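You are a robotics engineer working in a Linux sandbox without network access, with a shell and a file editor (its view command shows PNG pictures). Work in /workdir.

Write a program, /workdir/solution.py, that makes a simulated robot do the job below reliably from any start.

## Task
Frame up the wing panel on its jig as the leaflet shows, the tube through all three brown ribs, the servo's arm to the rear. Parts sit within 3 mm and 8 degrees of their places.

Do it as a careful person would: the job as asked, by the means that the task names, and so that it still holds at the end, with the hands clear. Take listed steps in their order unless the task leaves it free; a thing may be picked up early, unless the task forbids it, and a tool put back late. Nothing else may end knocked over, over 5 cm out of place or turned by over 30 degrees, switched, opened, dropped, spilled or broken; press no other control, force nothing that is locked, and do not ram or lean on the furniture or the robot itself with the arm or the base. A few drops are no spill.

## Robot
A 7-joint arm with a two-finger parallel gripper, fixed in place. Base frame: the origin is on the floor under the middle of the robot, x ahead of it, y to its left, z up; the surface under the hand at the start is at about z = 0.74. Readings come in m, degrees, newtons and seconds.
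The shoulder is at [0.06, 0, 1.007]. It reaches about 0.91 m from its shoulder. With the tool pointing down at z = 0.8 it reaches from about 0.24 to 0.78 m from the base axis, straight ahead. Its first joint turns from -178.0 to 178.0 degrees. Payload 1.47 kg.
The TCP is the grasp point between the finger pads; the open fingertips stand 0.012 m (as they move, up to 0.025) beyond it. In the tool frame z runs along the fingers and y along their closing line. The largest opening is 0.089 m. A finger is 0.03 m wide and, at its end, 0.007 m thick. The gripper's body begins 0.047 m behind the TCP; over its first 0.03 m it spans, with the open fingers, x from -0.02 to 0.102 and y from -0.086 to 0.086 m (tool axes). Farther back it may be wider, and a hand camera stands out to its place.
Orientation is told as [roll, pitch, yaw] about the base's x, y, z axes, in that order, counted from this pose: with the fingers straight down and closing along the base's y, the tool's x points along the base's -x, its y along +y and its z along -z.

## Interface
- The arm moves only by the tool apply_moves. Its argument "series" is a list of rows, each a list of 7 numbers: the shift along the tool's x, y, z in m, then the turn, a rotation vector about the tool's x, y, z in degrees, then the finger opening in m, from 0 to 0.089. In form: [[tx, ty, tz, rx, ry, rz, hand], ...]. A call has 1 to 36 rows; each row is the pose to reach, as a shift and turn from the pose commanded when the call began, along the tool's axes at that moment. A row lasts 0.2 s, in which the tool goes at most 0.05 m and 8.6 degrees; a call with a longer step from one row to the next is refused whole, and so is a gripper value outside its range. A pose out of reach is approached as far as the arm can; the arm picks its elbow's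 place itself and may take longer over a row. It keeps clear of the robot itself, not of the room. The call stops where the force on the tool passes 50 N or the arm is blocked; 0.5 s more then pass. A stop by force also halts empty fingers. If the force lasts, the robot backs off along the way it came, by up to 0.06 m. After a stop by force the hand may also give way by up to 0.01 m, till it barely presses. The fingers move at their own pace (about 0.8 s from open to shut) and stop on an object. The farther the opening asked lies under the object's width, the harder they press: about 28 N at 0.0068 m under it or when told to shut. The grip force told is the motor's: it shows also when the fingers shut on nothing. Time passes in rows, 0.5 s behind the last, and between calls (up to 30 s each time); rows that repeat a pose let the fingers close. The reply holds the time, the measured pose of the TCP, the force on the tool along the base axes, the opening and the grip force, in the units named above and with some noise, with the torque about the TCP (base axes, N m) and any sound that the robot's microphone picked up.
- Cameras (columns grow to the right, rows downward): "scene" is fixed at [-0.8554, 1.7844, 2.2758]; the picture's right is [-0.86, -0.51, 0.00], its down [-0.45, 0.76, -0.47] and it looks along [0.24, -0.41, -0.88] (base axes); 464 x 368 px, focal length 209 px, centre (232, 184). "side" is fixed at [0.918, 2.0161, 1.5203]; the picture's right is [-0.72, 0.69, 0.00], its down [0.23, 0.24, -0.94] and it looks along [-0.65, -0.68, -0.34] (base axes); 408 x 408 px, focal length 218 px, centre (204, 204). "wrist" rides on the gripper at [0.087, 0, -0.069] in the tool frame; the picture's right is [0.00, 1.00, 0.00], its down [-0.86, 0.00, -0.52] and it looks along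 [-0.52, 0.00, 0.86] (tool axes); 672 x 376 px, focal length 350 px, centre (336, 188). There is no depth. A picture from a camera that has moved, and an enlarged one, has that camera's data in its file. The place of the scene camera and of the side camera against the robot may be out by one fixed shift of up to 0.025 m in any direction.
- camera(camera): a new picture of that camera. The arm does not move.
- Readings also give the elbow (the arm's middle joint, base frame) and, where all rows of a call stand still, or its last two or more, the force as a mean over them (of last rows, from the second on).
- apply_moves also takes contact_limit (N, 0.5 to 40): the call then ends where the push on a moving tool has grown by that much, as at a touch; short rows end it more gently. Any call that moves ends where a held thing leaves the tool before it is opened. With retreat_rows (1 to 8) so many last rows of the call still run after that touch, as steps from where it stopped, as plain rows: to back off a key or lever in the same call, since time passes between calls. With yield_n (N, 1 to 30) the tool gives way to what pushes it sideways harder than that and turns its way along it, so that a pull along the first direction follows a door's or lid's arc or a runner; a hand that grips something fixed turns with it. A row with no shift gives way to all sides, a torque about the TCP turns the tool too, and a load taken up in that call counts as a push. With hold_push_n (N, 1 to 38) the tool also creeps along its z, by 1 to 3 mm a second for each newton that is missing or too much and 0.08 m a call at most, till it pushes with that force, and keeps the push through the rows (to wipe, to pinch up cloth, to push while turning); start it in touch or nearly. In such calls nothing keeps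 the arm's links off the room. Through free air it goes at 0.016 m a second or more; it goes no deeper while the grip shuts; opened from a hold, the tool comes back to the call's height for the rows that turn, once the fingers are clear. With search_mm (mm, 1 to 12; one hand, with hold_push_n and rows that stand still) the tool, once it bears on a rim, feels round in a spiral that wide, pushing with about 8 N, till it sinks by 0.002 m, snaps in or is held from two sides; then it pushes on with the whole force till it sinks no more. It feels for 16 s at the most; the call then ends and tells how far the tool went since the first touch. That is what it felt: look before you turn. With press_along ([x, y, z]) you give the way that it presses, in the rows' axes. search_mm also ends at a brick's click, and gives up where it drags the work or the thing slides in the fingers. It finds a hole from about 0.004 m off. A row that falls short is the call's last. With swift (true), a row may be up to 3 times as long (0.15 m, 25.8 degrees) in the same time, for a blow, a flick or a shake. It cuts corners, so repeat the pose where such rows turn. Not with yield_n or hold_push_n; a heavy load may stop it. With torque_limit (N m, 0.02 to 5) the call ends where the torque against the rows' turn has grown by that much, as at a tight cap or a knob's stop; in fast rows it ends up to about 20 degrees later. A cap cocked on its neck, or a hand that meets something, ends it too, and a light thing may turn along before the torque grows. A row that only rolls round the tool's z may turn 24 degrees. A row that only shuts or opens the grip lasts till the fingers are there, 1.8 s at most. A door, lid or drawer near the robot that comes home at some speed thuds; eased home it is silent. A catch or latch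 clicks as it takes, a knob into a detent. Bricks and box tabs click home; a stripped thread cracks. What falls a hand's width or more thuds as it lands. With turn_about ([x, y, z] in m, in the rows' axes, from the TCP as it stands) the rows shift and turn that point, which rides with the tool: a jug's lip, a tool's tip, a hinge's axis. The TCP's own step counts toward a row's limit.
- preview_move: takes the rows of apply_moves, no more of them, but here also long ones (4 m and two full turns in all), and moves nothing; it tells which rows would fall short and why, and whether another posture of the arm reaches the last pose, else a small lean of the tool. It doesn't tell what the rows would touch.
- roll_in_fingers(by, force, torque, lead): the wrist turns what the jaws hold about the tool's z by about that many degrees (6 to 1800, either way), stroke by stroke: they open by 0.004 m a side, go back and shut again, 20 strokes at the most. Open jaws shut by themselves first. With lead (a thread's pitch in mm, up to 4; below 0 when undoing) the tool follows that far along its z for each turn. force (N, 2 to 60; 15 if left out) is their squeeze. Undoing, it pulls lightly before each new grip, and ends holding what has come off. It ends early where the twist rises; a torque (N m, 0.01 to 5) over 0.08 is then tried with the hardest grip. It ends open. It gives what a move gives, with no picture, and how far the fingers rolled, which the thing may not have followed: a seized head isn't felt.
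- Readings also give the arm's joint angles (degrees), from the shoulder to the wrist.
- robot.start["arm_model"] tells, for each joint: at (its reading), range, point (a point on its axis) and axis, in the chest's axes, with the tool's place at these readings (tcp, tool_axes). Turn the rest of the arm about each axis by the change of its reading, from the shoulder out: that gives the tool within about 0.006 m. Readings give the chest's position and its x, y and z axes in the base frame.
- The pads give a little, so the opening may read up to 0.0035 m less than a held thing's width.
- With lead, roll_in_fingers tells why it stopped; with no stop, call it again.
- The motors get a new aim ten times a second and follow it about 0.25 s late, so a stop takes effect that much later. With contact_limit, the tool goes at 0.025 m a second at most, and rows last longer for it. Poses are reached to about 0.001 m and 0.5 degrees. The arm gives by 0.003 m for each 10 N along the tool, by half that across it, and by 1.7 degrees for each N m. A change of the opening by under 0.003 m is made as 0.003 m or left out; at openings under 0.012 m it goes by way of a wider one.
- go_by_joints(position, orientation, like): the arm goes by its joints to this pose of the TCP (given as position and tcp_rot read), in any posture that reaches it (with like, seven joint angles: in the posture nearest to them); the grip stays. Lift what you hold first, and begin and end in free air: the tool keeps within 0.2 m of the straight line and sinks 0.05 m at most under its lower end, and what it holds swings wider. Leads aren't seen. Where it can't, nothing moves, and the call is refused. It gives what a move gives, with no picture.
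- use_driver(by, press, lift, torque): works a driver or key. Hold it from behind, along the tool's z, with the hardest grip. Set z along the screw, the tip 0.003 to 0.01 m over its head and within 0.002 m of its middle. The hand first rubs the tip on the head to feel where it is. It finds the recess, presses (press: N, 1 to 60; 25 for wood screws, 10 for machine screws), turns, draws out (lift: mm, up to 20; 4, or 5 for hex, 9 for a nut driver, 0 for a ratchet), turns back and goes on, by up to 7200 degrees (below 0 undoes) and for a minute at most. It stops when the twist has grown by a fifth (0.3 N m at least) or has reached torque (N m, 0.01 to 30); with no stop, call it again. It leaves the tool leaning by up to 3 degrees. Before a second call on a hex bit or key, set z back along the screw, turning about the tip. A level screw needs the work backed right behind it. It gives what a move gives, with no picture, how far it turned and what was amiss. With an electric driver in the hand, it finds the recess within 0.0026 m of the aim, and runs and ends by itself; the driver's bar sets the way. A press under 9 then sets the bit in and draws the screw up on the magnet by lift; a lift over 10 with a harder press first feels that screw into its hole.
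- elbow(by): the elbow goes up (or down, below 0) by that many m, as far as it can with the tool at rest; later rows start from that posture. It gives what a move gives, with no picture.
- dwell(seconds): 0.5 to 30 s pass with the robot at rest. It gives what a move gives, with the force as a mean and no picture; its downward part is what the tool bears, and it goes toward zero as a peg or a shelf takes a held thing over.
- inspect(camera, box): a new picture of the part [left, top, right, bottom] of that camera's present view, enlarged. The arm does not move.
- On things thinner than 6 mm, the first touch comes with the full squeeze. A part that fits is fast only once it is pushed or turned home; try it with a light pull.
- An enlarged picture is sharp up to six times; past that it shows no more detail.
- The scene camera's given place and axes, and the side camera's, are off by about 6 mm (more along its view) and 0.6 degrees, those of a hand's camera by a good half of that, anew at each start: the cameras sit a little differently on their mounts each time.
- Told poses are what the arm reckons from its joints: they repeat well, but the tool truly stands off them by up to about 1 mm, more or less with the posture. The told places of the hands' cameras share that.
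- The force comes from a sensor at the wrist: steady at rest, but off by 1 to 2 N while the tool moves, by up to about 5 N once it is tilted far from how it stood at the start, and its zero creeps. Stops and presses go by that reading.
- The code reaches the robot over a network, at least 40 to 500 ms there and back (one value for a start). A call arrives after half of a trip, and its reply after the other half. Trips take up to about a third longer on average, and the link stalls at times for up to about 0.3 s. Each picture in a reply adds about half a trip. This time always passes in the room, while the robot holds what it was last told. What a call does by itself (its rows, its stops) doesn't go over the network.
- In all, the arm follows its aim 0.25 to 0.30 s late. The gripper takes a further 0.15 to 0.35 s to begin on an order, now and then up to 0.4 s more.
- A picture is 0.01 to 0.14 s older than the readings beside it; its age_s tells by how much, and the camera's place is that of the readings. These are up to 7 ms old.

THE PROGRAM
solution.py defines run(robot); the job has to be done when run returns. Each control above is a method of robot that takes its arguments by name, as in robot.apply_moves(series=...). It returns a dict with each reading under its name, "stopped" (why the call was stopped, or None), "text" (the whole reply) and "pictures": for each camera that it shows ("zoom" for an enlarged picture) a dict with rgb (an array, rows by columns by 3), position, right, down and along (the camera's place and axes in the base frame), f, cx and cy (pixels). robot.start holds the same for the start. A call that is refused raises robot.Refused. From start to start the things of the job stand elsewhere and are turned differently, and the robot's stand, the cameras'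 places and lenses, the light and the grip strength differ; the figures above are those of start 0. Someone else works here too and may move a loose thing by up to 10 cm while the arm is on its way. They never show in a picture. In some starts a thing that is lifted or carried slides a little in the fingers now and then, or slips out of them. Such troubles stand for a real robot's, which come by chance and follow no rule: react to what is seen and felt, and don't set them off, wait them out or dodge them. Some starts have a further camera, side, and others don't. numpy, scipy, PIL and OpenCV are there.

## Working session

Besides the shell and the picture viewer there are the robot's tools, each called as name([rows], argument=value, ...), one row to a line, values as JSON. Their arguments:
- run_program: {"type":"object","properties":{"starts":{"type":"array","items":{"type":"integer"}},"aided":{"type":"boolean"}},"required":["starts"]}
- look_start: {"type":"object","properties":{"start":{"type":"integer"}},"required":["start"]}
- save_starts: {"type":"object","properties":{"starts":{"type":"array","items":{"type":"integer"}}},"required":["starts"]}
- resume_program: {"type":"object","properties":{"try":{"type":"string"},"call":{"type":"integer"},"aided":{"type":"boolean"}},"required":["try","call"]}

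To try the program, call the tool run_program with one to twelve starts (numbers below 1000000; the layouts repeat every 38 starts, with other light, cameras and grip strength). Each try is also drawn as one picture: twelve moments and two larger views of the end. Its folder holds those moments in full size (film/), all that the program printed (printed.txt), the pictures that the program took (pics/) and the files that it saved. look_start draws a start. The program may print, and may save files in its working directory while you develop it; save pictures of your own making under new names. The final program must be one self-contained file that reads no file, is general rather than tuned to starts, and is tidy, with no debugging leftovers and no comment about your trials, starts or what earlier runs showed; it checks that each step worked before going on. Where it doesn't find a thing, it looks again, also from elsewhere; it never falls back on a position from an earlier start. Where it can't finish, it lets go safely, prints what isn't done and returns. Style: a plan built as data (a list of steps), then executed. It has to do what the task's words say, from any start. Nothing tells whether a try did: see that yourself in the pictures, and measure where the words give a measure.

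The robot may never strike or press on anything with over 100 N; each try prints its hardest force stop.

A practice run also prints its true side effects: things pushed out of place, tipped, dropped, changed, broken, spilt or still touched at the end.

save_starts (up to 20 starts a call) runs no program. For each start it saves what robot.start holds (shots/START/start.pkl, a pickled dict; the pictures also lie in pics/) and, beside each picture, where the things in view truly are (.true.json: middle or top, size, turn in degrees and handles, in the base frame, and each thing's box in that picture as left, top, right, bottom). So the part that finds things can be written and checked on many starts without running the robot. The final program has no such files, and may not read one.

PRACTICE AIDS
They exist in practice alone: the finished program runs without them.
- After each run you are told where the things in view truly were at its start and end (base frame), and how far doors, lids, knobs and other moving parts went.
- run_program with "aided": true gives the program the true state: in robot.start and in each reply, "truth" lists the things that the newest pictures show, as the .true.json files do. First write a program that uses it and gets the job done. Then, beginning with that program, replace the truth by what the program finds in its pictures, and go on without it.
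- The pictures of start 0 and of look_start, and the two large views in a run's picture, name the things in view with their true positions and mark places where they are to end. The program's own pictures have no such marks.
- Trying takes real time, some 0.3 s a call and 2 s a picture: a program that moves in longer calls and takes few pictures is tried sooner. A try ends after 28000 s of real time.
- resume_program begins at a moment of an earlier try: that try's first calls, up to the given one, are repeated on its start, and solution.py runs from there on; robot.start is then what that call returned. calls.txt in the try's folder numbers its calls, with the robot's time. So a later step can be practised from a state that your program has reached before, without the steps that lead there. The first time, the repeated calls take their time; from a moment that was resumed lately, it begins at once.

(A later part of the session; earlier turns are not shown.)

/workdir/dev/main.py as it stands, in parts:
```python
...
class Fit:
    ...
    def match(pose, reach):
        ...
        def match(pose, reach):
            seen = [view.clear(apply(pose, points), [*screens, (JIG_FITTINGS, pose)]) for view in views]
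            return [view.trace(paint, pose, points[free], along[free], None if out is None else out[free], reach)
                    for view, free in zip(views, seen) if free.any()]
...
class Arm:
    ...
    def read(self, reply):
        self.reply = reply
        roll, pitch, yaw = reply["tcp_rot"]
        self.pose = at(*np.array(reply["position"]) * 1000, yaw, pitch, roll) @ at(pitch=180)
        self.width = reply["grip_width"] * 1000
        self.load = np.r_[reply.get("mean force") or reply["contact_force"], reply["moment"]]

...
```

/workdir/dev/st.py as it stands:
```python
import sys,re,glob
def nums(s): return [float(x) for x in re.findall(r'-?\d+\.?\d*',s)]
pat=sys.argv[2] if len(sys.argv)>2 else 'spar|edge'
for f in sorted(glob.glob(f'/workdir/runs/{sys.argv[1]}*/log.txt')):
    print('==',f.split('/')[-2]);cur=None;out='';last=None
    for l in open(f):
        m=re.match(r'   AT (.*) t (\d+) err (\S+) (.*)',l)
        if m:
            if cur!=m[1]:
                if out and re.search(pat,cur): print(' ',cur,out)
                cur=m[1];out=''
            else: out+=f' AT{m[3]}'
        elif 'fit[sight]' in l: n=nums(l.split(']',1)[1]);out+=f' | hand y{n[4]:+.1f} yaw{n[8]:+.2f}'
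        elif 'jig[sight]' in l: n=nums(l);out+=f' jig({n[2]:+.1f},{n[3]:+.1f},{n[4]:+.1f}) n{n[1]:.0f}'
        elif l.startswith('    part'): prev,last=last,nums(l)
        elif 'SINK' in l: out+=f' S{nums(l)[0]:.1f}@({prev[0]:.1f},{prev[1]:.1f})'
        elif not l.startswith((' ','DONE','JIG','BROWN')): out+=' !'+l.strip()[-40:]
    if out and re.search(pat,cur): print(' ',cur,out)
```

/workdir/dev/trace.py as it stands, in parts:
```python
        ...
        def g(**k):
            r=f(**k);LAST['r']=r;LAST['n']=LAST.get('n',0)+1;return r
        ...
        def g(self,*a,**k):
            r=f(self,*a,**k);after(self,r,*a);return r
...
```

```bash
cd /workdir; python3 dev/st.py 030 'top spar|servo'; grep -h -E 'AT (servo|top spar)' runs/030*/log.txt | awk '$0~/err [0-7]\./' | cut -c1-140; grep -n 'AT top spar' runs/030_start311/log.txt | head -3
```

```text
== 030_start305
  servo mount  | hand y+0.3 yaw+0.13 jig(+0.3,-0.6,-0.4) n239 S0.4@(0.4,-61.1) AT0.7
  servo  | hand y+0.1 yaw-0.13 jig(+0.3,-0.4,-0.4) n149 S8.8@(1.3,-62.0) S8.7@(1.7,-61.0) S0.3@(-0.7,-59.6) AT1.2
  top spar  | hand y+0.1 yaw-0.03 jig(+0.7,+0.0,-0.6) n100 S6.9@(-35.0,-0.5) S1.1@(-35.9,1.0) AT2.7 S-0.2@(-35.1,-0.7) AT0.8 !The wing panel is framed up.
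== 030_start306
  servo mount  | hand y+1.7 yaw-0.21 jig(+0.2,+0.0,-0.4) n171 S0.6@(0.0,-60.2) AT2.1
  servo  | hand y-1.0 yaw-0.06 jig(-0.1,-0.2,-0.5) n116 S1.3@(-3.2,-61.7) AT0.9
  top spar  | hand y-1.0 yaw-0.06 jig(-0.4,-0.0,-0.9) n115 S3.3@(-36.3,-0.7) S0.0@(-37.2,0.8) AT1.4 !The wing panel is framed up.
== 030_start307
  servo mount  | hand y-1.7 yaw-0.12 jig(-0.4,-0.9,-0.7) n166 S0.4@(-0.9,-60.4) AT2.1
  servo  | hand y+1.1 yaw-0.18 jig(+0.0,+0.4,-0.3) n110 S0.1@(0.8,-58.6) AT1.9
  top spar  | hand y+1.1 yaw-0.08 jig(-0.2,-0.1,-0.9) n128 S0.3@(-36.4,-0.4) AT2.3 !he fingers met something on the way down AT2.5 !he fingers met something on the way down AT2.2 !The wing panel is framed up.
== 030_start308
  servo mount  | hand y-0.0 yaw-0.18 jig(-0.7,+0.5,-0.7) n207 S1.0@(-0.8,-59.6) AT2.2
  servo  | hand y+0.1 yaw+0.05 jig(-0.6,+0.3,-0.0) n100 S0.9@(-3.6,-57.7) AT2.0
  top spar  | hand y+0.2 yaw+0.04 jig(-0.2,-0.0,+0.0) n76 S-0.6@(-35.8,-0.5) AT2.5 S-0.3@(-35.8,-0.1) AT0.7 !The wing panel is framed up.
== 030_start309
  servo mount  | hand y+0.8 yaw+0.15 jig(-0.8,+0.7,-0.3) n180 S0.2@(-0.8,-59.3) AT1.9
  servo  | hand y-0.3 yaw+0.02 jig(-1.0,+0.1,-0.6) n108 S0.6@(-3.4,-61.0) AT1.5
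  top spar  | hand y-0.2 yaw-0.09 jig(-0.7,+0.6,-0.9) n89 S1.0@(-36.3,0.6) AT1.8 !The wing panel is framed up.
== 030_start310
  servo mount  !rvo mount: it is not between the fingers AT189.4 !rvo mount: it is not between the fingers AT149.0 | hand y-1.2 yaw+0.04 jig(-0.3,-0.0,+0.3) n183 S-0.0@(-1.3,-60.3) AT1.5
  servo  | hand y+0.6 yaw+0.11 jig(-0.1,-0.2,+0.3) n121 S0.8@(1.0,-60.0) AT1.6
  top spar  | hand y+0.7 yaw+0.04 jig(-0.2,+0.3,-0.3) n93 S0.5@(-36.1,0.5) AT2.6 S0.3@(-36.1,-0.4) AT1.3 !The wing panel is framed up.
== 030_start311
  servo mount  | hand y-0.4 yaw+0.42 jig(-0.4,+0.0,+0.1) n205 S-0.6@(-1.3,-59.6) AT1.6
  servo  | hand y-0.5 yaw-0.01 jig(-0.5,+0.1,-0.1) n94 S0.4@(-2.3,-61.2) AT0.9
  top spar  | hand y-0.3 yaw+0.15 jig(-0.2,-0.1,+0.1) n90 S1.4@(-36.2,-0.1) AT2.9 !top spar: it is not where it was AT2.9 !top spar: it is not where it was AT3.0 !top spar: it is not where it was AT2.9 !top spar: it is not where it was AT2.9 !top spar: it is not where it was AT2.6 !The wing panel is framed up.
== 030_start312
  servo mount  | hand y+0.9 yaw-0.20 jig(-0.5,-0.3,-0.6) n167 S0.6@(-1.6,-59.7) AT1.6
  servo  | hand y-0.3 yaw-0.05 jig(-0.6,+0.1,-0.9) n130 S0.3@(-3.2,-61.0) AT1.6
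  top spar  | hand y-0.4 yaw-0.10 jig(-0.5,+0.7,-1.2) n98 S0.5@(-36.6,0.4) AT1.4 !The wing panel is framed up.
== 030_start313
  servo mount  | hand y+0.7 yaw-0.05 jig(-0.8,-0.3,-0.6) n252 S0.3@(-1.5,-60.5) AT1.3
  servo  S0.1@(-169.0,-9.8) AT181.5 S3.2@(-170.3,-10.1) AT173.9 | hand y+0.5 yaw+0.04 jig(-0.3,+0.6,-0.2) n88 S0.2@(-1.2,-57.8) AT0.8
  top spar  | hand y+0.6 yaw+0.03 jig(-0.2,+0.4,-0.8) n105 S5.7@(-35.4,1.3) S0.3@(-35.9,0.7) AT1.6 !The wing panel is framed up.
== 030_start314
  servo mount  | hand y+0.4 yaw+0.39 jig(-0.1,-0.3,-0.7) n231 S-0.0@(-1.0,-60.1) AT1.1
  servo  | hand y-0.1 yaw-0.06 jig(+0.1,-0.3,-0.5) n120 S0.3@(-0.7,-59.0) AT0.6
  top spar  | hand y-0.1 yaw-0.12 jig(+0.2,-0.1,-0.7) n115 S0.1@(-36.8,-0.8) AT1.1 !The wing panel is framed up.
== 030_start315
  servo mount  | hand y-1.0 yaw+0.05 jig(+0.8,-0.0,-0.4) n180 S0.1@(0.2,-59.8) AT1.5
  servo  | hand y-0.8 yaw+0.03 jig(+0.2,-0.5,-0.7) n134 S0.7@(-0.1,-61.7) AT0.6
  top spar  | hand y-0.7 yaw+0.00 jig(-0.1,+0.1,-0.8) n99 S1.4@(-35.6,-0.2) AT1.1 !The wing panel is framed up.
== 030_start316
  servo mount  | hand y+0.9 yaw+0.12 jig(+0.2,-0.7,-0.7) n230 S-0.0@(-1.3,-60.5) AT0.6
  servo  | hand y-0.5 yaw-0.02 jig(+0.2,-0.6,-0.4) n146 S0.5@(0.1,-61.0) AT1.0
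  top spar  | hand y-0.4 yaw-0.11 jig(+0.8,-0.7,-0.7) n121 S5.5@(-35.4,-0.1) S0.6@(-36.4,-0.2) AT1.2 !The wing panel is framed up.
   AT servo mount t 734 err 0.7 [ -0.61 -60.19   0.6   -0.15  -0.4    0.17] [ 0.39 -0.19  0.6  -0.15 -0.41  0.17]
   AT servo t 818 err 1.2 [  0.1  -59.68   3.41  -0.16  -1.15   0.45] [ 1.21  0.51  0.41 -0.16 -1.15  0.28]
   AT top spar t 1033 err 2.7 [-35.84   2.71  19.28  -0.01  -0.01 -90.05] [-2.71  0.16  0.28 -0.01 -0.01 -0.05]
   AT top spar t 1080 err 0.8 [-36.54   0.34  19.39   0.04   0.06 -89.9 ] [-0.34 -0.54  0.39  0.04  0.06  0.1 ]
   AT servo mount t 955 err 2.1 [ -2.47 -61.6   -0.06  -0.4    0.45   0.36] [-1.47 -1.6  -0.06 -0.4   0.45  0.37]
   AT servo t 1025 err 0.9 [ -3.46 -61.88   3.44  -0.52  -1.13  -0.53] [-0.5  -0.28  0.44 -0.53 -1.12 -0.9 ]
   AT top spar t 1332 err 1.4 [-37.06  -0.69  19.64  -0.02  -0.02 -90.07] [ 0.69 -1.06  0.64 -0.02 -0.02 -0.07]
   AT servo mount t 875 err 2.1 [  0.87 -59.02   0.63   0.17  -0.31   0.33] [ 1.87  0.98  0.63  0.17 -0.31  0.33]
   AT servo t 938 err 1.9 [  0.15 -60.88   2.92   0.01  -0.58   0.72] [-0.23 -1.86 -0.08  0.01 -0.58  0.39]
   AT top spar t 1144 err 2.3 [-37.17   1.94  19.2   -0.06   0.03 -90.04] [-1.94 -1.17  0.2  -0.06  0.03 -0.04]
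   AT top spar t 1186 err 2.5 [-37.2    2.14  19.21  -0.07  -0.06 -90.03] [-2.14 -1.2   0.21 -0.07 -0.06 -0.03]
   AT top spar t 1227 err 2.2 [-36.62   2.    19.48  -0.11  -0.17 -90.  ] [-2.   -0.62  0.48 -0.11 -0.17  0.  ]
   AT servo mount t 969 err 2.2 [ -2.43 -58.33   0.48   0.61  -0.3    0.35] [-1.43  1.67  0.48  0.61 -0.3   0.35]
   AT servo t 1046 err 2.0 [ -3.25 -60.15   3.52  -0.05  -1.77   0.15] [-0.33 -1.81  0.52 -0.05 -1.77 -0.2 ]
   AT top spar t 1312 err 2.5 [-37.13  -2.21  19.21   0.     0.1  -90.04] [ 2.21 -1.13  0.21  0.    0.1  -0.04]
   AT top spar t 1375 err 0.7 [-36.68  -0.05  19.26  -0.08  -0.21 -89.94] [ 0.05 -0.68  0.26 -0.08 -0.21  0.06]
   AT servo mount t 863 err 1.9 [ -2.   -61.44   0.91  -1.03  -0.41  -0.14] [-1.   -1.44  0.91 -1.03 -0.41 -0.15]
   AT servo t 934 err 1.5 [ -4.14 -61.39   3.43  -0.02   0.69  -0.49] [-1.64  0.05  0.43 -0.02  0.69 -0.35]
   AT top spar t 1155 err 1.8 [-37.04  -1.51  19.05  -0.03   0.02 -90.05] [ 1.51 -1.04  0.05 -0.03  0.02 -0.05]
   AT servo mount t 903 err 1.5 [  0.43 -59.84   0.03  -0.26   0.19   0.04] [ 1.43  0.16  0.03 -0.26  0.19  0.04]
   AT servo t 967 err 1.6 [  0.93 -58.66   3.76  -0.07  -1.48   0.13] [ 1.    1.18  0.76 -0.07 -1.48  0.09]
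   AT top spar t 1172 err 2.6 [-37.08   2.27  19.45  -0.04   0.05 -90.08] [-2.27 -1.08  0.45 -0.04  0.05 -0.08]
   AT top spar t 1224 err 1.3 [-36.73  -1.03  19.29   0.01  -0.   -90.06] [ 1.03 -0.73  0.29  0.01 -0.   -0.06]
   AT servo mount t 863 err 1.6 [ -1.73 -61.49   0.08  -0.29   0.05  -0.37] [-0.73 -1.49  0.08 -0.29  0.05 -0.37]
   AT servo t 927 err 0.9 [ -2.16 -61.03   3.73  -0.29  -1.02  -0.31] [ 0.07  0.46  0.73 -0.29 -1.02  0.06]
   AT top spar t 1166 err 2.9 [-36.94  -2.67  19.64  -0.03   0.03 -90.12] [ 2.67 -0.94  0.64 -0.03  0.03 -0.12]
   AT top spar t 1203 err 2.9 [-36.93  -2.7   19.46  -0.08   0.03 -90.17] [ 2.7  -0.93  0.46 -0.08  0.03 -0.17]
   AT top spar t 1242 err 3.0 [-37.01  -2.75  19.56  -0.1    0.03 -90.16] [ 2.75 -1.01  0.56 -0.1   0.03 -0.16]
   AT top spar t 1278 err 2.9 [-36.97  -2.7   19.42  -0.16  -0.03 -90.13] [ 2.7  -0.97  0.42 -0.16 -0.03 -0.13]
   AT top spar t 1316 err 2.9 [-36.96  -2.64  19.65  -0.21  -0.06 -90.13] [ 2.64 -0.96  0.65 -0.21 -0.06 -0.13]
   AT top spar t 1355 err 2.6 [-36.93  -2.39  19.67  -0.28  -0.31 -90.08] [ 2.39 -0.93  0.67 -0.29 -0.31 -0.09]
   AT servo mount t 1049 err 1.6 [ -2.4  -60.55   0.23  -0.38  -0.33   0.04] [-1.4  -0.55  0.23 -0.38 -0.33  0.04]
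   AT servo t 1135 err 1.6 [ -3.54 -61.72   3.84  -0.19  -0.85  -0.16] [-0.64 -1.17  0.84 -0.19 -0.85 -0.2 ]
   AT top spar t 1551 err 1.4 [-37.04  -0.88  19.25  -0.07   0.02 -90.01] [ 0.88 -1.04  0.25 -0.07  0.02 -0.01]
   AT servo mount t 854 err 1.3 [ -1.18 -58.69   0.23   0.42   0.02  -0.04] [-0.18  1.31  0.23  0.42  0.02 -0.04]
   AT servo t 994 err 0.8 [ -2.42 -59.     3.62  -0.12   0.94  -0.02] [-0.74 -0.31  0.62 -0.12  0.94  0.02]
   AT top spar t 1207 err 1.6 [-36.72   1.44  19.19  -0.01   0.23 -90.23] [-1.44 -0.72  0.19 -0.01  0.23 -0.23]
   AT servo mount t 809 err 1.1 [ -0.42 -59.13  -0.02  -0.03   0.23  -0.59] [ 0.58  0.87 -0.02 -0.03  0.23 -0.59]
   AT servo t 874 err 0.6 [ -0.99 -59.52   3.25   0.27  -0.38  -0.48] [-0.07 -0.4   0.25  0.27 -0.38  0.11]
   AT top spar t 1085 err 1.1 [-35.89   1.04  19.22   0.11  -0.03 -90.1 ] [-1.04  0.11  0.22  0.11 -0.03 -0.1 ]
   AT servo mount t 778 err 1.5 [ -0.88 -61.21   0.85  -0.13  -0.08   0.02] [ 0.12 -1.21  0.85 -0.13 -0.08  0.02]
   AT servo t 846 err 0.6 [ -1.18 -61.82   3.19  -0.31  -0.8   -0.47] [ 0.2  -0.6   0.19 -0.31 -0.8  -0.49]
   AT top spar t 1046 err 1.1 [-36.3   -1.03  19.32   0.03   0.02 -89.9 ] [ 1.03 -0.3   0.32  0.03  0.02  0.1 ]
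   AT servo mount t 960 err 0.6 [ -0.56 -60.5   -0.04  -0.27  -0.24   0.06] [ 0.44 -0.5  -0.04 -0.27 -0.24  0.05]
   AT servo t 1032 err 1.0 [ -0.79 -61.56   3.38  -0.4   -1.91  -0.46] [ 0.26 -1.06  0.38 -0.41 -1.91 -0.53]
   AT top spar t 1270 err 1.2 [-37.    -0.52  19.34  -0.03   0.27 -90.05] [ 0.52 -1.    0.34 -0.03  0.27 -0.05]
513:   AT top spar t 1117 err 295.3 [ -19.97 -294.2    -0.88   -0.01   -0.31   -0.06] 
532:   AT top spar t 1166 err 2.9 [-36.94  -2.67  19.64  -0.03   0.03 -90.12] [ 2.67 -0.94  0.64 -0.03  0.03 -0.12]
544:   AT top spar t 1203 err 2.9 [-36.93  -2.7   19.46  -0.08   0.03 -90.17] [ 2.7  -0.93  0.46 -0.08  0.03 -0.17]
```

```bash
cd /workdir; for s in 311 307; do awk '/AT top spar/{p=1} p' runs/030_start$s/log.txt | cut -c1-150 | head -48; done; ls runs/030_start311/*.jpg | tail -12
```

```text
   AT top spar t 1117 err 295.3 [ -19.97 -294.2    -0.88   -0.01   -0.31   -0.06] 
   GRASP [-20.   0.  -1.] yaw 0 (0, 19)
   fit[take] n139 0.97 138 [ 0.    0.12 -0.01 -0.   -0.01 -0.05] 
    tips c [ -40.43 -294.75    2.09] F [ 0.1  -0.2  -0.2   0.03  0.02  0.  ] w 17.8 
    tips c [ -40.42 -293.35   -2.51] F [-0.1  -0.2  -0.1   0.03 -0.02  0.  ] w 17.8 
   fit[sight] n140 0.78 39 [-0.   -0.35 -0.    0.    0.    0.15] 
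   jig[sight] 0.99 90 [-0.24 -0.13  0.05 -0.02 -0.01  0.01]
    part c [-36.05  -0.73  28.66] F [ 0.    0.08  0.   -0.03 -0.02  0.  ] w 8.1 
    part c [-36.72   0.41  27.39] F [ 0.09 -0.02 -0.21 -0.02 -0.03 -0.01] w 8.1 
    part   [-36.75  -0.59  25.29] F [ 0.26  0.06  0.25 -0.02 -0.01 -0.01] w 8.1 
    part   [-35.61  -0.09  23.1 ] F [-0.03  0.14  0.07 -0.02 -0.02  0.04] w 8.1 
    part   [-36.57   0.11  21.3 ] F [ 0.88 -0.02  0.46  0.07 -0.05  0.11] w 8.1 
    part   [-36.07  -0.82  20.36] F [ 0.28  0.12  2.6   0.18 -0.03  0.1 ] w 8.1 
    part   [-35.97  -0.92  20.36] F [-0.97  0.28  4.3   0.18  0.01  0.09] w 8.1 
    part   [-35.8   -0.96  20.39] F [-1.72  0.46  5.98  0.16  0.02  0.08] w 8.1 
    part   [-36.23  -0.06  20.29] F [ 1.26 -0.58  2.53  0.18 -0.07  0.09] w 8.1 
    part   [-36.47  -0.36  20.39] F [ 1.06  0.08  0.88  0.14 -0.04  0.11] w 8.1 
   SINK 1.4
   fit[measure] n144 0.71 153 [ 2.48 -1.08  0.43  0.    0.16 -0.12] 
   AT top spar t 1166 err 2.9 [-36.94  -2.67  19.64  -0.03   0.03 -90.12] [ 2.67 -0.94  0.64 -0.03  0.03 -0.12]
   fit[measure] n152 0.67 146 [ 0.05  0.01  0.21 -0.   -0.18 -0.04] 
   fit[measure] n152 0.68 146 [-5.98  0.01  0.21  0.   -0.23 -0.05] 
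   fit[measure] n152 0.67 146 [ 6.03  0.01  0.21 -0.   -0.19 -0.04] 
   fit[measure] n152 0.63 126 [-2.22  0.    0.28 -0.   -0.19 -0.06] 
   fit[measure] n152 0.61 144 [ 0.94  0.02  0.16  0.   -0.22 -0.05] 
   fit[measure] n152 0.61 120 [-3.44  0.01  0.25  0.   -0.19 -0.06] 
   fit[measure] n152 0.55 132 [ 0.01  0.02  0.15  0.   -0.22 -0.04] 
   GRASP [-20.   0.  -1.] yaw 0 (0, 19)
   fit[take] n153 0.36 51 [-0.    0.35  0.   -0.    0.    0.06] 
top spar: it is not where it was
   fit[measure] n157 0.73 158 [ 0.02 -0.29 -0.18 -0.    0.25 -0.05] 
   AT top spar t 1203 err 2.9 [-36.93  -2.7   19.46  -0.08   0.03 -90.17] [ 2.7  -0.93  0.46 -0.08  0.03 -0.17]
   fit[measure] n165 0.69 150 [-0.    0.06 -0.01  0.   -0.07  0.1 ] 
   fit[measure] n165 0.66 132 [ 1.77  0.09 -0.01  0.   -0.05  0.08] 
   fit[measure] n165 0.70 152 [ 5.95  0.05 -0.01  0.   -0.05  0.11] 
   fit[measure] n165 0.62 123 [-2.56  0.09  0.02  0.   -0.04  0.08] 
   fit[measure] n165 0.56 130 [ 0.87  0.03  0.02 -0.   -0.04  0.1 ] 
   fit[measure] n165 0.62 121 [-2.1   0.11 -0.02  0.   -0.04  0.08] 
   fit[measure] n165 0.53 129 [ 0.01  0.01 -0.04 -0.   -0.06  0.1 ] 
   GRASP [20.  0. -1.] yaw 0 (0, 19)
   fit[take] n166 0.36 51 [ 0.   -0.78 -0.    0.    0.    0.62] 
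top spar: it is not where it was
   fit[measure] n170 0.67 146 [ 0.1  -0.19  0.11  0.    0.18 -0.07] 
   AT top spar t 1242 err 3.0 [-37.01  -2.75  19.56  -0.1    0.03 -90.16] [ 2.75 -1.01  0.56 -0.1   0.03 -0.16]
   fit[measure] n178 0.65 140 [-0.18 -0.15 -0.1  -0.   -0.06  0.09] 
   fit[measure] n178 0.64 128 [ 1.65 -0.14 -0.1  -0.   -0.08  0.06] 
   fit[measure] n178 0.60 133 [-0.27 -0.17 -0.11 -0.   -0.1   0.08] 
   fit[measure] n178 0.63 126 [-3.07 -0.13 -0.1  -0.   -0.1   0.07] 
   AT top spar t 1093 err 295.3 [ -19.14 -294.11   -1.36   -0.01    0.14    0.08] 
   GRASP [-20.   0.  -1.] yaw 0 (0, 19)
   fit[take] n139 0.92 132 [ 0.    0.14 -0.01  0.   -0.01 -0.  ] 
    tips c [ -39.2  -293.56    2.69] F [0.1  0.   0.   0.01 0.01 0.01] w 17.5 
    tips c [ -39.24 -294.26   -2.91] F [ 0.   -0.2  -0.3   0.03  0.   -0.01] w 17.5 
   fit[sight] n140 0.72 49 [-0.    1.08 -0.   -0.    0.   -0.08] 
   jig[sight] 1.00 128 [-0.24 -0.15 -0.9   0.    0.04  0.  ]
    part c [-36.16  -0.43  27.5 ] F [ 0.02  0.17 -0.2  -0.04  0.02 -0.01] w 8.2 
    part c [-36.25   0.26  26.67] F [ 0.11  0.1  -0.09 -0.01  0.05 -0.03] w 8.2 
    part   [-36.45   0.05  24.07] F [ 0.1   0.05 -0.16 -0.02  0.04 -0.01] w 8.2 
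    part   [-36.15  -0.15  21.98] F [ 0.44  0.12  0.09 -0.04  0.03 -0.03] w 8.2 
    part   [-36.05  -0.05  20.08] F [ 0.26  0.21  0.01 -0.04  0.05  0.  ] w 8.2 
    part   [-36.48  -0.28  18.51] F [ 0.84  0.17  0.69  0.09  0.   -0.06] w 8.2 
    part   [-35.97  -0.23  18.27] F [-0.49  0.24  3.44  0.13  0.01 -0.01] w 8.2 
    part   [-35.77  -0.23  18.37] F [-1.8   0.29  5.77  0.16  0.04 -0.02] w 8.2 
    part   [-36.4   -0.44  18.27] F [ 0.95  0.25  2.55  0.16  0.   -0.07] w 8.2 
    part   [-36.54  -0.38  18.41] F [ 0.86  0.07  1.05  0.13  0.03 -0.06] w 8.2 
   SINK 0.3
   fit[measure] n144 0.73 144 [-1.96 -1.18  0.19 -0.   -0.05  0.09] 
   AT top spar t 1144 err 2.3 [-37.17   1.94  19.2   -0.06   0.03 -90.04] [-1.94 -1.17  0.2  -0.06  0.03 -0.04]
   fit[measure] n152 0.72 143 [-0.02 -0.15 -0.04 -0.    0.09 -0.08] 
   fit[measure] n152 0.66 131 [-4.88 -0.14 -0.1  -0.    0.05 -0.06] 
   fit[measure] n152 0.64 131 [-0.   -0.12 -0.1  -0.    0.05 -0.07] 
   fit[measure] n152 0.63 108 [ 1.77 -0.14 -0.1  -0.    0.13 -0.11] 
   fit[measure] n152 0.58 125 [-0.19 -0.12 -0.05 -0.    0.05 -0.07] 
   fit[measure] n152 0.65 113 [-0.01 -0.15 -0.08 -0.    0.16 -0.09] 
   fit[measure] n152 0.62 134 [ 4.97 -0.13 -0.04 -0.    0.06 -0.09] 
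   GRASP [-20.   0.  -1.] yaw 0 (0, 19)
   fit[take] n153 0.80 113 [ 0.    0.17 -0.01 -0.   -0.01 -0.06] 
    tips c [-37.5   22.04  24.23] F [-0.7   0.    2.6   0.03  0.    0.01] w 18.7 
    tips c [-35.12  21.34  23.14] F [ 0.1   0.1  -0.1  -0.01  0.    0.  ] w 18.7 stopped in row 5: the force on the tool changed by as much a
top spar: the fingers met something on the way down
   fit[measure] n157 0.75 147 [ 0.05 -0.2  -0.4  -0.   -0.24  0.18] 
   AT top spar t 1186 err 2.5 [-37.2    2.14  19.21  -0.07  -0.06 -90.03] [-2.14 -1.2   0.21 -0.07 -0.06 -0.03]
   fit[measure] n165 0.73 141 [ 0.01 -0.11 -0.   -0.    0.06 -0.03] 
   fit[measure] n165 0.65 125 [-4.7  -0.11  0.03 -0.    0.07 -0.02] 
   fit[measure] n165 0.62 125 [-0.   -0.11  0.02 -0.    0.04 -0.03] 
   fit[measure] n165 0.67 121 [-4.16 -0.11 -0.04 -0.    0.03 -0.02] 
   fit[measure] n165 0.60 123 [ 3.18 -0.1  -0.   -0.    0.05 -0.04] 
   fit[measure] n165 0.65 111 [-0.01 -0.11  0.03 -0.    0.13 -0.06] 
   fit[measure] n165 0.63 135 [ 5.23 -0.1   0.03 -0.    0.05 -0.02] 
   GRASP [20.  0. -1.] yaw 0 (0, 19)
   fit[take] n166 0.71 102 [-0.    0.5  -0.   -0.   -0.    0.05] 
    tips c [-37.21 -18.15  24.3 ] F [-0.7   0.    2.5   0.04 -0.02  0.02] w 18.7 
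    tips c [-34.95 -18.21  24.11] F [-1.3   0.1   1.9   0.02 -0.04  0.01] w 18.7 stopped in row 5: the force on the tool changed by as much a
top spar: the fingers met something on the way down
   fit[measure] n170 0.67 129 [ 0.28  0.17 -0.38 -0.   -0.17  0.12] 
   AT top spar t 1227 err 2.2 [-36.62   2.    19.48  -0.11  -0.17 -90.  ] [-2.   -0.62  0.48 -0.11 -0.17  0.  ]
runs/030_start311/v178_measure_3.jpg
runs/030_start311/v179_take_0.jpg
runs/030_start311/v191_measure_0.jpg
runs/030_start311/v191_measure_1.jpg
runs/030_start311/v191_measure_2.jpg
runs/030_start311/v191_measure_3.jpg
runs/030_start311/v192_take_0.jpg
runs/030_start311/v204_measure_0.jpg
runs/030_start311/v204_measure_1.jpg
runs/030_start311/v204_measure_2.jpg
runs/030_start311/v204_measure_3.jpg
runs/030_start311/v205_take_0.jpg
```

```bash
cd /workdir; sed -n '1,3p' runs/030_start311/calls.txt | cut -c1-300; awk '$0 ~ /11[345][0-9]\.[0-9]/' runs/030_start311/calls.txt | cut -c1-220 | head -30; awk '/AT servo mount/{p=1} /DONE servo mount/{p=0} p' runs/030_start306/log.txt | cut -c1-150;  awk '/AT servo mount/{p=1} /DONE servo mount/{p=0} p' runs/030_start307/log.txt | cut -c1-150
```

```text
1 3.9 s go_by_joints
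2 5.1 s dwell
3 5.3 s camera
787 1135.9 s apply_moves
788 1137.1 s dwell
789 1137.3 s camera
790 1138.7 s apply_moves
791 1141.1 s apply_moves
792 1142.4 s apply_moves
793 1143.8 s apply_moves
794 1145.1 s apply_moves
795 1146.5 s apply_moves
796 1147.8 s apply_moves
797 1149.2 s apply_moves
798 1150.5 s apply_moves
799 1151.8 s apply_moves
800 1153.3 s apply_moves
801 1154.4 s apply_moves
802 1156.2 s apply_moves
803 1157.1 s apply_moves
804 1159.2 s apply_moves
805 1159.5 s camera
   AT servo mount t 902 err 192.6 [-193.12  -61.02  -12.07    0.32   -0.35   12.29] 
   GRASP [24.4  0.  14. ] yaw 90 (0, 16.6)
   fit[take] n133 0.87 123 [ 0.04  0.2  -0.02 -0.02 -0.    0.38] 
    tips c [-170.13  -55.79    7.64] F [0.1  0.   0.1  0.   0.02 0.01] w 14.8 
    tips c [-169.19  -55.14    1.94] F [ 0.2  -0.3   0.1   0.05  0.04  0.01] w 14.8 
   fit[sight] n134 0.86 80 [ 1.41  1.73 -0.   -0.   -0.   -0.21] 
   jig[sight] 0.98 171 [ 0.24  0.   -0.39  0.03 -0.01  0.03]
    part c [ -1.11 -60.51  34.36] F [ 0.18 -0.26 -0.06 -0.02  0.02  0.03] w 5.5 
    part c [ -0.38 -60.5   16.76] F [ 0.3  -0.14  0.22 -0.03  0.01  0.04] w 5.5 
    part c [ -0.51 -60.02  11.17] F [ 0.23  0.19  0.11 -0.02  0.02  0.01] w 5.5 
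    part c [ -1.12 -60.27   4.63] F [ 0.15  0.76 -0.04 -0.01  0.02  0.01] w 5.5 
    part   [ -1.31 -60.17   2.63] F [ 0.22  0.25 -0.02 -0.02  0.02  0.  ] w 5.5 
    part   [ -0.71 -60.04   0.23] F [ 0.07  0.08  0.02 -0.02  0.02  0.01] w 5.5 
    part   [  0.06 -60.2    0.09] F [-0.56  0.31  2.63 -0.04  0.05 -0.01] w 5.5 
    part   [  0.33 -60.2    0.05] F [-0.74 -0.14  4.01 -0.07  0.02  0.  ] w 5.5 
    part   [  0.43 -60.2    0.05] F [-0.19  0.41  5.01 -0.07  0.04  0.  ] w 5.5 
    part   [  0.02 -60.24   0.05] F [ 0.84  0.1   2.69 -0.05 -0.04  0.01] w 5.5 
    part   [ -0.41 -59.74   0.13] F [ 0.03 -0.06  2.35 -0.05  0.01  0.  ] w 5.5 
   SINK 0.6
   fit[measure] n136 0.69 109 [-1.71 -1.96  0.01 -0.34  0.38  0.28] 
   AT servo mount t 955 err 2.1 [ -2.47 -61.6   -0.06  -0.4    0.45   0.36] [-1.47 -1.6  -0.06 -0.4   0.45  0.37]
   AT servo mount t 823 err 196.4 [-196.49  -74.09  -12.5    -0.01   -0.14   -1.96] 
   GRASP [24.4  0.  14. ] yaw 90 (0, 16.6)
   fit[take] n101 0.93 130 [ 0.04 -0.03  0.01 -0.02  0.01  0.  ] 
    tips c [-171.61  -74.88    7.27] F [-0.3   0.2   0.1  -0.02 -0.06  0.01] w 17.5 
    tips c [-172.84  -75.08    0.77] F [-0.2  -0.1   0.    0.02 -0.03  0.  ] w 17.5 
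   fit[sight] n102 0.84 75 [-0.82 -1.66 -0.   -0.   -0.   -0.12] 
   jig[sight] 0.95 166 [-0.4  -0.94 -0.74  0.03 -0.04  0.07]
    part c [ -1.02 -61.35  35.75] F [ 0.94 -0.01 -0.56 -0.04  0.13 -0.11] w 5.5 
    part c [ -1.6  -61.13  15.62] F [ 1.04  0.18 -0.44 -0.03  0.11 -0.1 ] w 5.5 
    part c [ -1.11 -61.62  10.51] F [ 0.25  0.26 -0.31 -0.03  0.01 -0.01] w 5.5 
    part c [ -1.08 -60.31   4.06] F [ 0.02 -0.13  0.14 -0.04  0.    0.  ] w 5.5 
    part   [ -0.98 -60.37   1.66] F [ 0.19 -0.01 -0.03 -0.02 -0.01  0.  ] w 5.5 
    part   [ -1.57 -61.48  -0.04] F [ 0.11  0.07 -0.04 -0.02  0.   -0.01] w 5.5 
    part   [ -0.81 -60.48  -0.38] F [-0.11 -0.35  2.76 -0.05  0.09 -0.03] w 5.5 
    part   [ -0.64 -60.62  -0.52] F [ 0.    0.39  4.05 -0.06  0.04 -0.02] w 5.5 
    part   [ -0.54 -60.68  -0.52] F [-0.69  0.49  5.53 -0.07  0.05 -0.02] w 5.5 
    part   [ -0.94 -60.38  -0.42] F [ 0.61 -0.47  2.84 -0.05 -0.04 -0.01] w 5.5 
    part   [ -1.07 -60.31  -0.24] F [ 0.11 -0.08  0.91 -0.01  0.01 -0.01] w 5.5 
   SINK 0.4
   fit[measure] n104 0.85 155 [ 1.9   2.16  1.23  0.15 -0.34  0.26] 
   AT servo mount t 875 err 2.1 [  0.87 -59.02   0.63   0.17  -0.31   0.33] [ 1.87  0.98  0.63  0.17 -0.31  0.33]
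```

```bash
cd /workdir; cat > dev/rel.py <<'E'
import sys,re,glob,numpy as np
np.set_printoptions(precision=2,suppress=True,linewidth=190)
def nums(s): return [float(x) for x in re.findall(r'-?\d+\.?\d*',s)]
rows=[]
for pre in sys.argv[2:]:
  for f in sorted(glob.glob(f'/workdir/runs/{pre}*/log.txt')):
    L=open(f).read().split('\n');cur=None;mt=nums(L[0])[6:12]
    for i,l in enumerate(L):
        m=re.match(r'   AT (.*) t (\d+) err (\S+) (.*)',l)
        if m: cur=m[1];rack=nums(m[4])
        if 'GRASP' in l: g=l.split('yaw')[1].split()[0]
        if 'fit[take]' in l: tk=nums(l.split(']',1)[1])[3:]
        if 'fit[sight]' in l and re.fullmatch(sys.argv[1],cur):
            hand=nums(l.split(']',1)[1])[3:];jig=nums(L[i+1])[2:];n=None
            for k in L[i+2:]:
                if k.startswith('    part'): last=nums(k)
                elif k.startswith('   AT'): n=nums(k.split('err')[1]);break
            if n and n[0]<5:
                d=np.array(n[1:3])-last[:2]
                print(f.split('/')[-2][4:].ljust(9),'yaw',g.rjust(4),'mt',np.array(mt[:3]),'take',np.array(tk[:2]),'hand',np.array(hand[:2]),'jig',np.array(jig[:3]),'left',np.array(last[:2]),'final',np.array(n[1:3]),'d',d)
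                rows.append(np.r_[hand[:2],jig[:2],d])
print(np.corrcoef(np.array(rows).T));print(np.std(rows,0))
E
python3 dev/rel.py 'servo mount' 028 029 030; python3 dev/rel.py 'top spar' 028 029 030
```

```text
start105  yaw  -90 mt [-1.89 -2.82 -4.6 ] take [-0.19  0.06] hand [ 0.45 -0.3 ] jig [-0.22  0.21 -0.17] left [ -1.54 -59.54] final [ -1.06 -59.82] d [ 0.48 -0.28]
start108  yaw   90 mt [ 0.72  0.67 -4.65] take [-0.24  0.14] hand [ 0.76 -1.04] jig [-0.42 -0.   -0.39] left [ -2.24 -59.72] final [ -1.69 -61.72] d [ 0.55 -2.  ]
start111  yaw   90 mt [-2.42  3.41 -7.4 ] take [-0.17 -0.05] hand [0.89 0.03] jig [ 0.08  0.   -0.44] left [ -0.91 -60.46] final [ -1.02 -60.27] d [-0.11  0.19]
start200  yaw  -90 mt [-0.04 -0.18 -1.12] take [ 0.17 -0.09] hand [-0.53  0.55] jig [-0.01  0.03 -0.42] left [ -1.39 -60.36] final [  0.2  -61.03] d [ 1.59 -0.67]
start201  yaw   90 mt [-0.96 -1.55 -1.37] take [0.26 0.11] hand [ 0.89 -0.76] jig [0.36 0.   0.28] left [ -0.59 -60.34] final [ -0.15 -62.32] d [ 0.44 -1.98]
start41   yaw   90 mt [-1.23  2.92  0.2 ] take [-0.1   0.21] hand [-0.39 -1.76] jig [-0.47 -0.89 -0.6 ] left [ -1.46 -60.48] final [ -0.3  -58.87] d [1.16 1.61]
start55   yaw   90 mt [ 1.67 -0.11 -1.37] take [ 0.33 -0.34] hand [-0.28  0.14] jig [-0.66 -1.32 -0.38] left [ -2.05 -61.34] final [ -1.02 -60.36] d [1.03 0.98]
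start300  yaw  -90 mt [-3.72 -1.94 -4.96] take [-0.09  0.17] hand [ 0.9  -0.31] jig [-1.07  0.06 -0.6 ] left [ -1.66 -59.32] final [ -2.15 -58.4 ] d [-0.49  0.92]
start301  yaw   90 mt [ 3.74  0.39 -1.3 ] take [-0.49  0.08] hand [2.08 0.08] jig [ 0.06  0.   -0.75] left [ -1.04 -59.68] final [ -2.2  -61.67] d [-1.16 -1.99]
start302  yaw  -90 mt [-2.54 -0.78 -0.01] take [ 0.01 -0.28] hand [ 0.02 -0.41] jig [-0.61 -0.64 -0.26] left [ -1.95 -60.13] final [ -2.13 -61.  ] d [-0.18 -0.87]
start303  yaw  -90 mt [ 3.86 -0.84 -0.12] take [-0.37 -0.11] hand [-0.58  1.64] jig [-0.57 -0.34 -0.71] left [ -1.62 -60.31] final [ -1.34 -61.92] d [ 0.28 -1.61]
start304  yaw   90 mt [ 0.25 -2.94  1.41] take [0.07 0.07] hand [ 0.22 -0.16] jig [-0.44 -0.42 -0.92] left [ -1.67 -60.41] final [ -1.75 -60.41] d [-0.08  0.  ]
start61   yaw   90 mt [ 0.98 -0.38 -4.51] take [-0.28 -0.04] hand [-0.46 -0.73] jig [-0.46 -0.   -0.48] left [ -1.22 -59.68] final [ -1.67 -58.44] d [-0.45  1.24]
start8    yaw   90 mt [ 2.86 -1.64 -6.54] take [0.29 0.11] hand [0.76 0.49] jig [-0.44 -0.   -0.32] left [ -2.15 -59.26] final [ -1.93 -60.19] d [ 0.22 -0.93]
start9    yaw  -90 mt [-0.37 -0.35 -1.1 ] take [-0.03 -0.06] hand [-0.13  1.  ] jig [-0.71 -0.29 -0.62] left [ -2.36 -59.39] final [  0.21 -60.53] d [ 2.57 -1.14]
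start99   yaw   90 mt [-1.96 -0.39  0.02] take [0.22 0.18] hand [ 0.25 -0.91] jig [-0.69 -0.   -0.56] left [ -1.75 -60.25] final [ -2.44 -59.71] d [-0.69  0.54]
start305  yaw  -90 mt [-0.31 -0.23  2.53] take [-0.17  0.11] hand [0.4  0.33] jig [ 0.33 -0.61 -0.37] left [ -0.93 -61.23] final [ -0.61 -60.19] d [0.32 1.04]
start306  yaw   90 mt [-0.45  1.13 -8.57] take [0.04 0.2 ] hand [1.41 1.73] jig [ 0.24  0.   -0.39] left [ -0.41 -59.74] final [ -2.47 -61.6 ] d [-2.06 -1.86]
start307  yaw   90 mt [1.36 3.38 2.08] take [ 0.04 -0.03] hand [-0.82 -1.66] jig [-0.4  -0.94 -0.74] left [ -1.07 -60.31] final [  0.87 -59.02] d [1.94 1.29]
start308  yaw   90 mt [ 2.25 -1.91 -1.76] take [0.08 0.05] hand [ 0.06 -0.02] jig [-0.72  0.54 -0.65] left [ -1.8  -59.04] final [ -2.43 -58.33] d [-0.63  0.71]
start309  yaw  -90 mt [-5.23 -0.41  6.67] take [-0.16  0.06] hand [-0.07  0.78] jig [-0.84  0.66 -0.34] left [ -2.24 -59.31] final [ -2.   -61.44] d [ 0.24 -2.13]
start310  yaw   90 mt [-2.35 -0.67  1.53] take [0.18 0.26] hand [-0.6  -1.23] jig [-0.3  -0.    0.29] left [ -1.57 -60.32] final [  0.43 -59.84] d [2.   0.48]
start311  yaw  -90 mt [-0.25 -1.3   0.01] take [-0.03  0.16] hand [-0.53 -0.4 ] jig [-0.4   0.04  0.07] left [ -1.69 -59.58] final [ -1.73 -61.49] d [-0.04 -1.91]
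start312  yaw   90 mt [2.69 1.81 1.29] take [-0.    0.07] hand [0.77 0.88] jig [-0.52 -0.32 -0.62] left [ -1.88 -59.5 ] final [ -2.4  -60.55] d [-0.52 -1.05]
start313  yaw  -90 mt [ 3.23 -0.33  4.45] take [ 0.01 -0.31] hand [0.86 0.69] jig [-0.81 -0.35 -0.64] left [ -2.76 -60.31] final [ -1.18 -58.69] d [1.58 1.62]
start314  yaw  -90 mt [ 1.29  1.26 -3.37] take [0.1  0.36] hand [0.05 0.43] jig [-0.12 -0.29 -0.66] left [ -1.99 -60.57] final [ -0.42 -59.13] d [1.57 1.44]
start315  yaw   90 mt [ 0.29  0.69 -0.94] take [ 0.23 -0.23] hand [ 0.92 -1.04] jig [ 0.76 -0.   -0.44] left [ -0.09 -59.91] final [ -0.88 -61.21] d [-0.79 -1.3 ]
start316  yaw  -90 mt [ 0.72  1.28 -3.12] take [ 0.08 -0.06] hand [-0.38  0.88] jig [ 0.21 -0.74 -0.69] left [ -1.6  -60.35] final [ -0.56 -60.5 ] d [ 1.04 -0.15]
[[ 1.    0.18  0.3   0.31 -0.59 -0.33]
 [ 0.18  1.   -0.02  0.11 -0.13 -0.31]
 [ 0.3  -0.02  1.   -0.01 -0.18 -0.25]
 [ 0.31  0.11 -0.01  1.   -0.38 -0.42]
 [-0.59 -0.13 -0.18 -0.38  1.    0.35]
 [-0.33 -0.31 -0.25 -0.42  0.35  1.  ]]
[0.69 0.89 0.42 0.43 1.05 1.26]
start105  yaw    0 mt [-1.89 -2.82 -4.6 ] take [ 0.   -0.05] hand [-0.    0.63] jig [ 0.07  0.04 -0.54] left [-36.24   0.11] final [-37.1    0.75] d [-0.86  0.64]
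start108  yaw    0 mt [ 0.72  0.67 -4.65] take [0.   0.38] hand [ 0.   -0.56] jig [ 0.61 -0.02 -0.58] left [-36.59   0.56] final [-36.4   -0.21] d [ 0.19 -0.77]
start111  yaw    0 mt [-2.42  3.41 -7.4 ] take [0.   0.05] hand [0.   0.93] jig [ 0.3  -0.55 -0.28] left [-36.41  -0.65] final [-37.06   2.1 ] d [-0.65  2.75]
start200  yaw    0 mt [-0.04 -0.18 -1.12] take [0.   0.09] hand [-0.   -0.49] jig [ 0.4   0.08 -0.62] left [-36.7   -0.24] final [-35.81  -0.64] d [ 0.89 -0.4 ]
start201  yaw    0 mt [-0.96 -1.55 -1.37] take [0.   0.09] hand [-0.   -0.57] jig [ 0.34 -0.93 -0.2 ] left [-36.61  -0.05] final [-35.53   0.25] d [1.08 0.3 ]
start41   yaw    0 mt [-1.23  2.92  0.2 ] take [0.   0.06] hand [0.   0.69] jig [-0.67 -0.29 -0.27] left [-36.26  -0.3 ] final [-37.06   0.44] d [-0.8   0.74]
start55   yaw    0 mt [ 1.67 -0.11 -1.37] take [0.   0.15] hand [-0.   0.5] jig [-0.72 -0.01 -0.67] left [-36.77  -0.17] final [-37.05   0.47] d [-0.28  0.64]
start300  yaw    0 mt [-3.72 -1.94 -4.96] take [ 0.   -0.16] hand [0.   0.95] jig [-0.73 -0.   -0.64] left [-36.34   0.02] final [-36.99   1.29] d [-0.65  1.27]
start301  yaw    0 mt [ 3.74  0.39 -1.3 ] take [0.   0.02] hand [ 0.   -0.88] jig [-0.01  0.04 -0.76] left [-37.9   -0.09] final [-37.04  -0.91] d [ 0.86 -0.82]
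start302  yaw    0 mt [-2.54 -0.78 -0.01] take [0.   0.15] hand [-0.   -0.19] jig [-0.47 -0.17 -0.68] left [-36.61  -0.33] final [-37.06  -1.25] d [-0.45 -0.92]
start303  yaw    0 mt [ 3.86 -0.84 -0.12] take [0.   0.25] hand [-0.   -0.76] jig [ 0.26 -0.    0.73] left [-36.37   0.03] final [-37.36  -1.59] d [-0.99 -1.62]
start304  yaw    0 mt [ 0.25 -2.94  1.41] take [0.   0.08] hand [-0.   -0.28] jig [-0.83  0.   -0.87] left [-36.8    0.16] final [-36.81  -1.86] d [-0.01 -2.02]
start61   yaw    0 mt [ 0.98 -0.38 -4.51] take [0.   0.38] hand [0.   0.64] jig [-0.03 -0.17 -0.65] left [-36.6   -0.34] final [-36.74   1.54] d [-0.14  1.88]
start8    yaw    0 mt [ 2.86 -1.64 -6.54] take [0.   0.11] hand [-0.   -0.79] jig [-0.37  0.04 -1.19] left [-37.42   0.42] final [-36.51  -1.16] d [ 0.91 -1.58]
start9    yaw    0 mt [-0.37 -0.35 -1.1 ] take [0.   0.18] hand [-0.   -0.23] jig [-0.13 -0.03 -0.96] left [-37.95  -0.42] final [-36.47   0.55] d [1.48 0.97]
start99   yaw    0 mt [-1.96 -0.39  0.02] take [0.   0.01] hand [-0.   -0.02] jig [-0.3   0.83 -0.52] left [-35.97   1.72] final [-37.04  -0.32] d [-1.07 -2.04]
start305  yaw    0 mt [-0.31 -0.23  2.53] take [0.  0.1] hand [-0.    0.08] jig [ 0.74  0.03 -0.6 ] left [-36.02   1.02] final [-35.84   2.71] d [0.18 1.69]
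start306  yaw    0 mt [-0.45  1.13 -8.57] take [0.   0.26] hand [-0. -1.] jig [-0.37 -0.02 -0.92] left [-38.23   0.77] final [-37.06  -0.69] d [ 1.17 -1.46]
start307  yaw    0 mt [1.36 3.38 2.08] take [0.   0.14] hand [-0.    1.08] jig [-0.24 -0.15 -0.9 ] left [-36.54  -0.38] final [-37.17   1.94] d [-0.63  2.32]
start308  yaw    0 mt [ 2.25 -1.91 -1.76] take [0.   0.01] hand [-0.   0.2] jig [-0.24 -0.    0.01] left [-35.82  -0.56] final [-37.13  -2.21] d [-1.31 -1.65]
start309  yaw    0 mt [-5.23 -0.41  6.67] take [-0.   -0.21] hand [-0.  -0.2] jig [-0.73  0.64 -0.94] left [-36.31   0.66] final [-37.04  -1.51] d [-0.73 -2.17]
start310  yaw    0 mt [-2.35 -0.67  1.53] take [-0.   -0.22] hand [-0.    0.73] jig [-0.22  0.35 -0.28] left [-37.17   0.4 ] final [-37.08   2.27] d [0.09 1.87]
start311  yaw    0 mt [-0.25 -1.3   0.01] take [0.   0.12] hand [-0.   -0.35] jig [-0.24 -0.13  0.05] left [-36.47  -0.36] final [-36.94  -2.67] d [-0.47 -2.31]
start312  yaw    0 mt [2.69 1.81 1.29] take [0.   0.03] hand [-0.   -0.38] jig [-0.47  0.71 -1.25] left [-36.92   1.1 ] final [-37.04  -0.88] d [-0.12 -1.98]
start313  yaw    0 mt [ 3.23 -0.33  4.45] take [0.   0.01] hand [-0.    0.59] jig [-0.18  0.42 -0.82] left [-36.77   0.02] final [-36.72   1.44] d [0.05 1.42]
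start314  yaw    0 mt [ 1.29  1.26 -3.37] take [ 0.   -0.01] hand [-0.   -0.06] jig [ 0.16 -0.11 -0.65] left [-36.9   -0.78] final [-35.89   1.04] d [1.01 1.82]
start315  yaw    0 mt [ 0.29  0.69 -0.94] take [0.   0.13] hand [ 0.   -0.69] jig [-0.15  0.1  -0.84] left [-36.69   0.69] final [-36.3   -1.03] d [ 0.39 -1.72]
start316  yaw    0 mt [ 0.72  1.28 -3.12] take [0.   0.29] hand [-0.   -0.38] jig [ 0.77 -0.71 -0.67] left [-37.69  -0.59] final [-37.    -0.52] d [0.69 0.07]
[[  nan   nan   nan   nan   nan   nan]
 [  nan  1.   -0.2  -0.02 -0.53  0.72]
 [  nan -0.2   1.   -0.41  0.32  0.28]
 [  nan -0.02 -0.41  1.   -0.26 -0.37]
 [  nan -0.53  0.32 -0.26  1.    0.08]
 [  nan  0.72  0.28 -0.37  0.08  1.  ]]
[0.   0.61 0.44 0.37 0.76 1.57]
numpy/lib/_function_base_impl.py:3065: RuntimeWarning: invalid value encountered in divide
  c /= stddev[:, None]
numpy/lib/_function_base_impl.py:3066: RuntimeWarning: invalid value encountered in divide
  c /= stddev[None, :]
```

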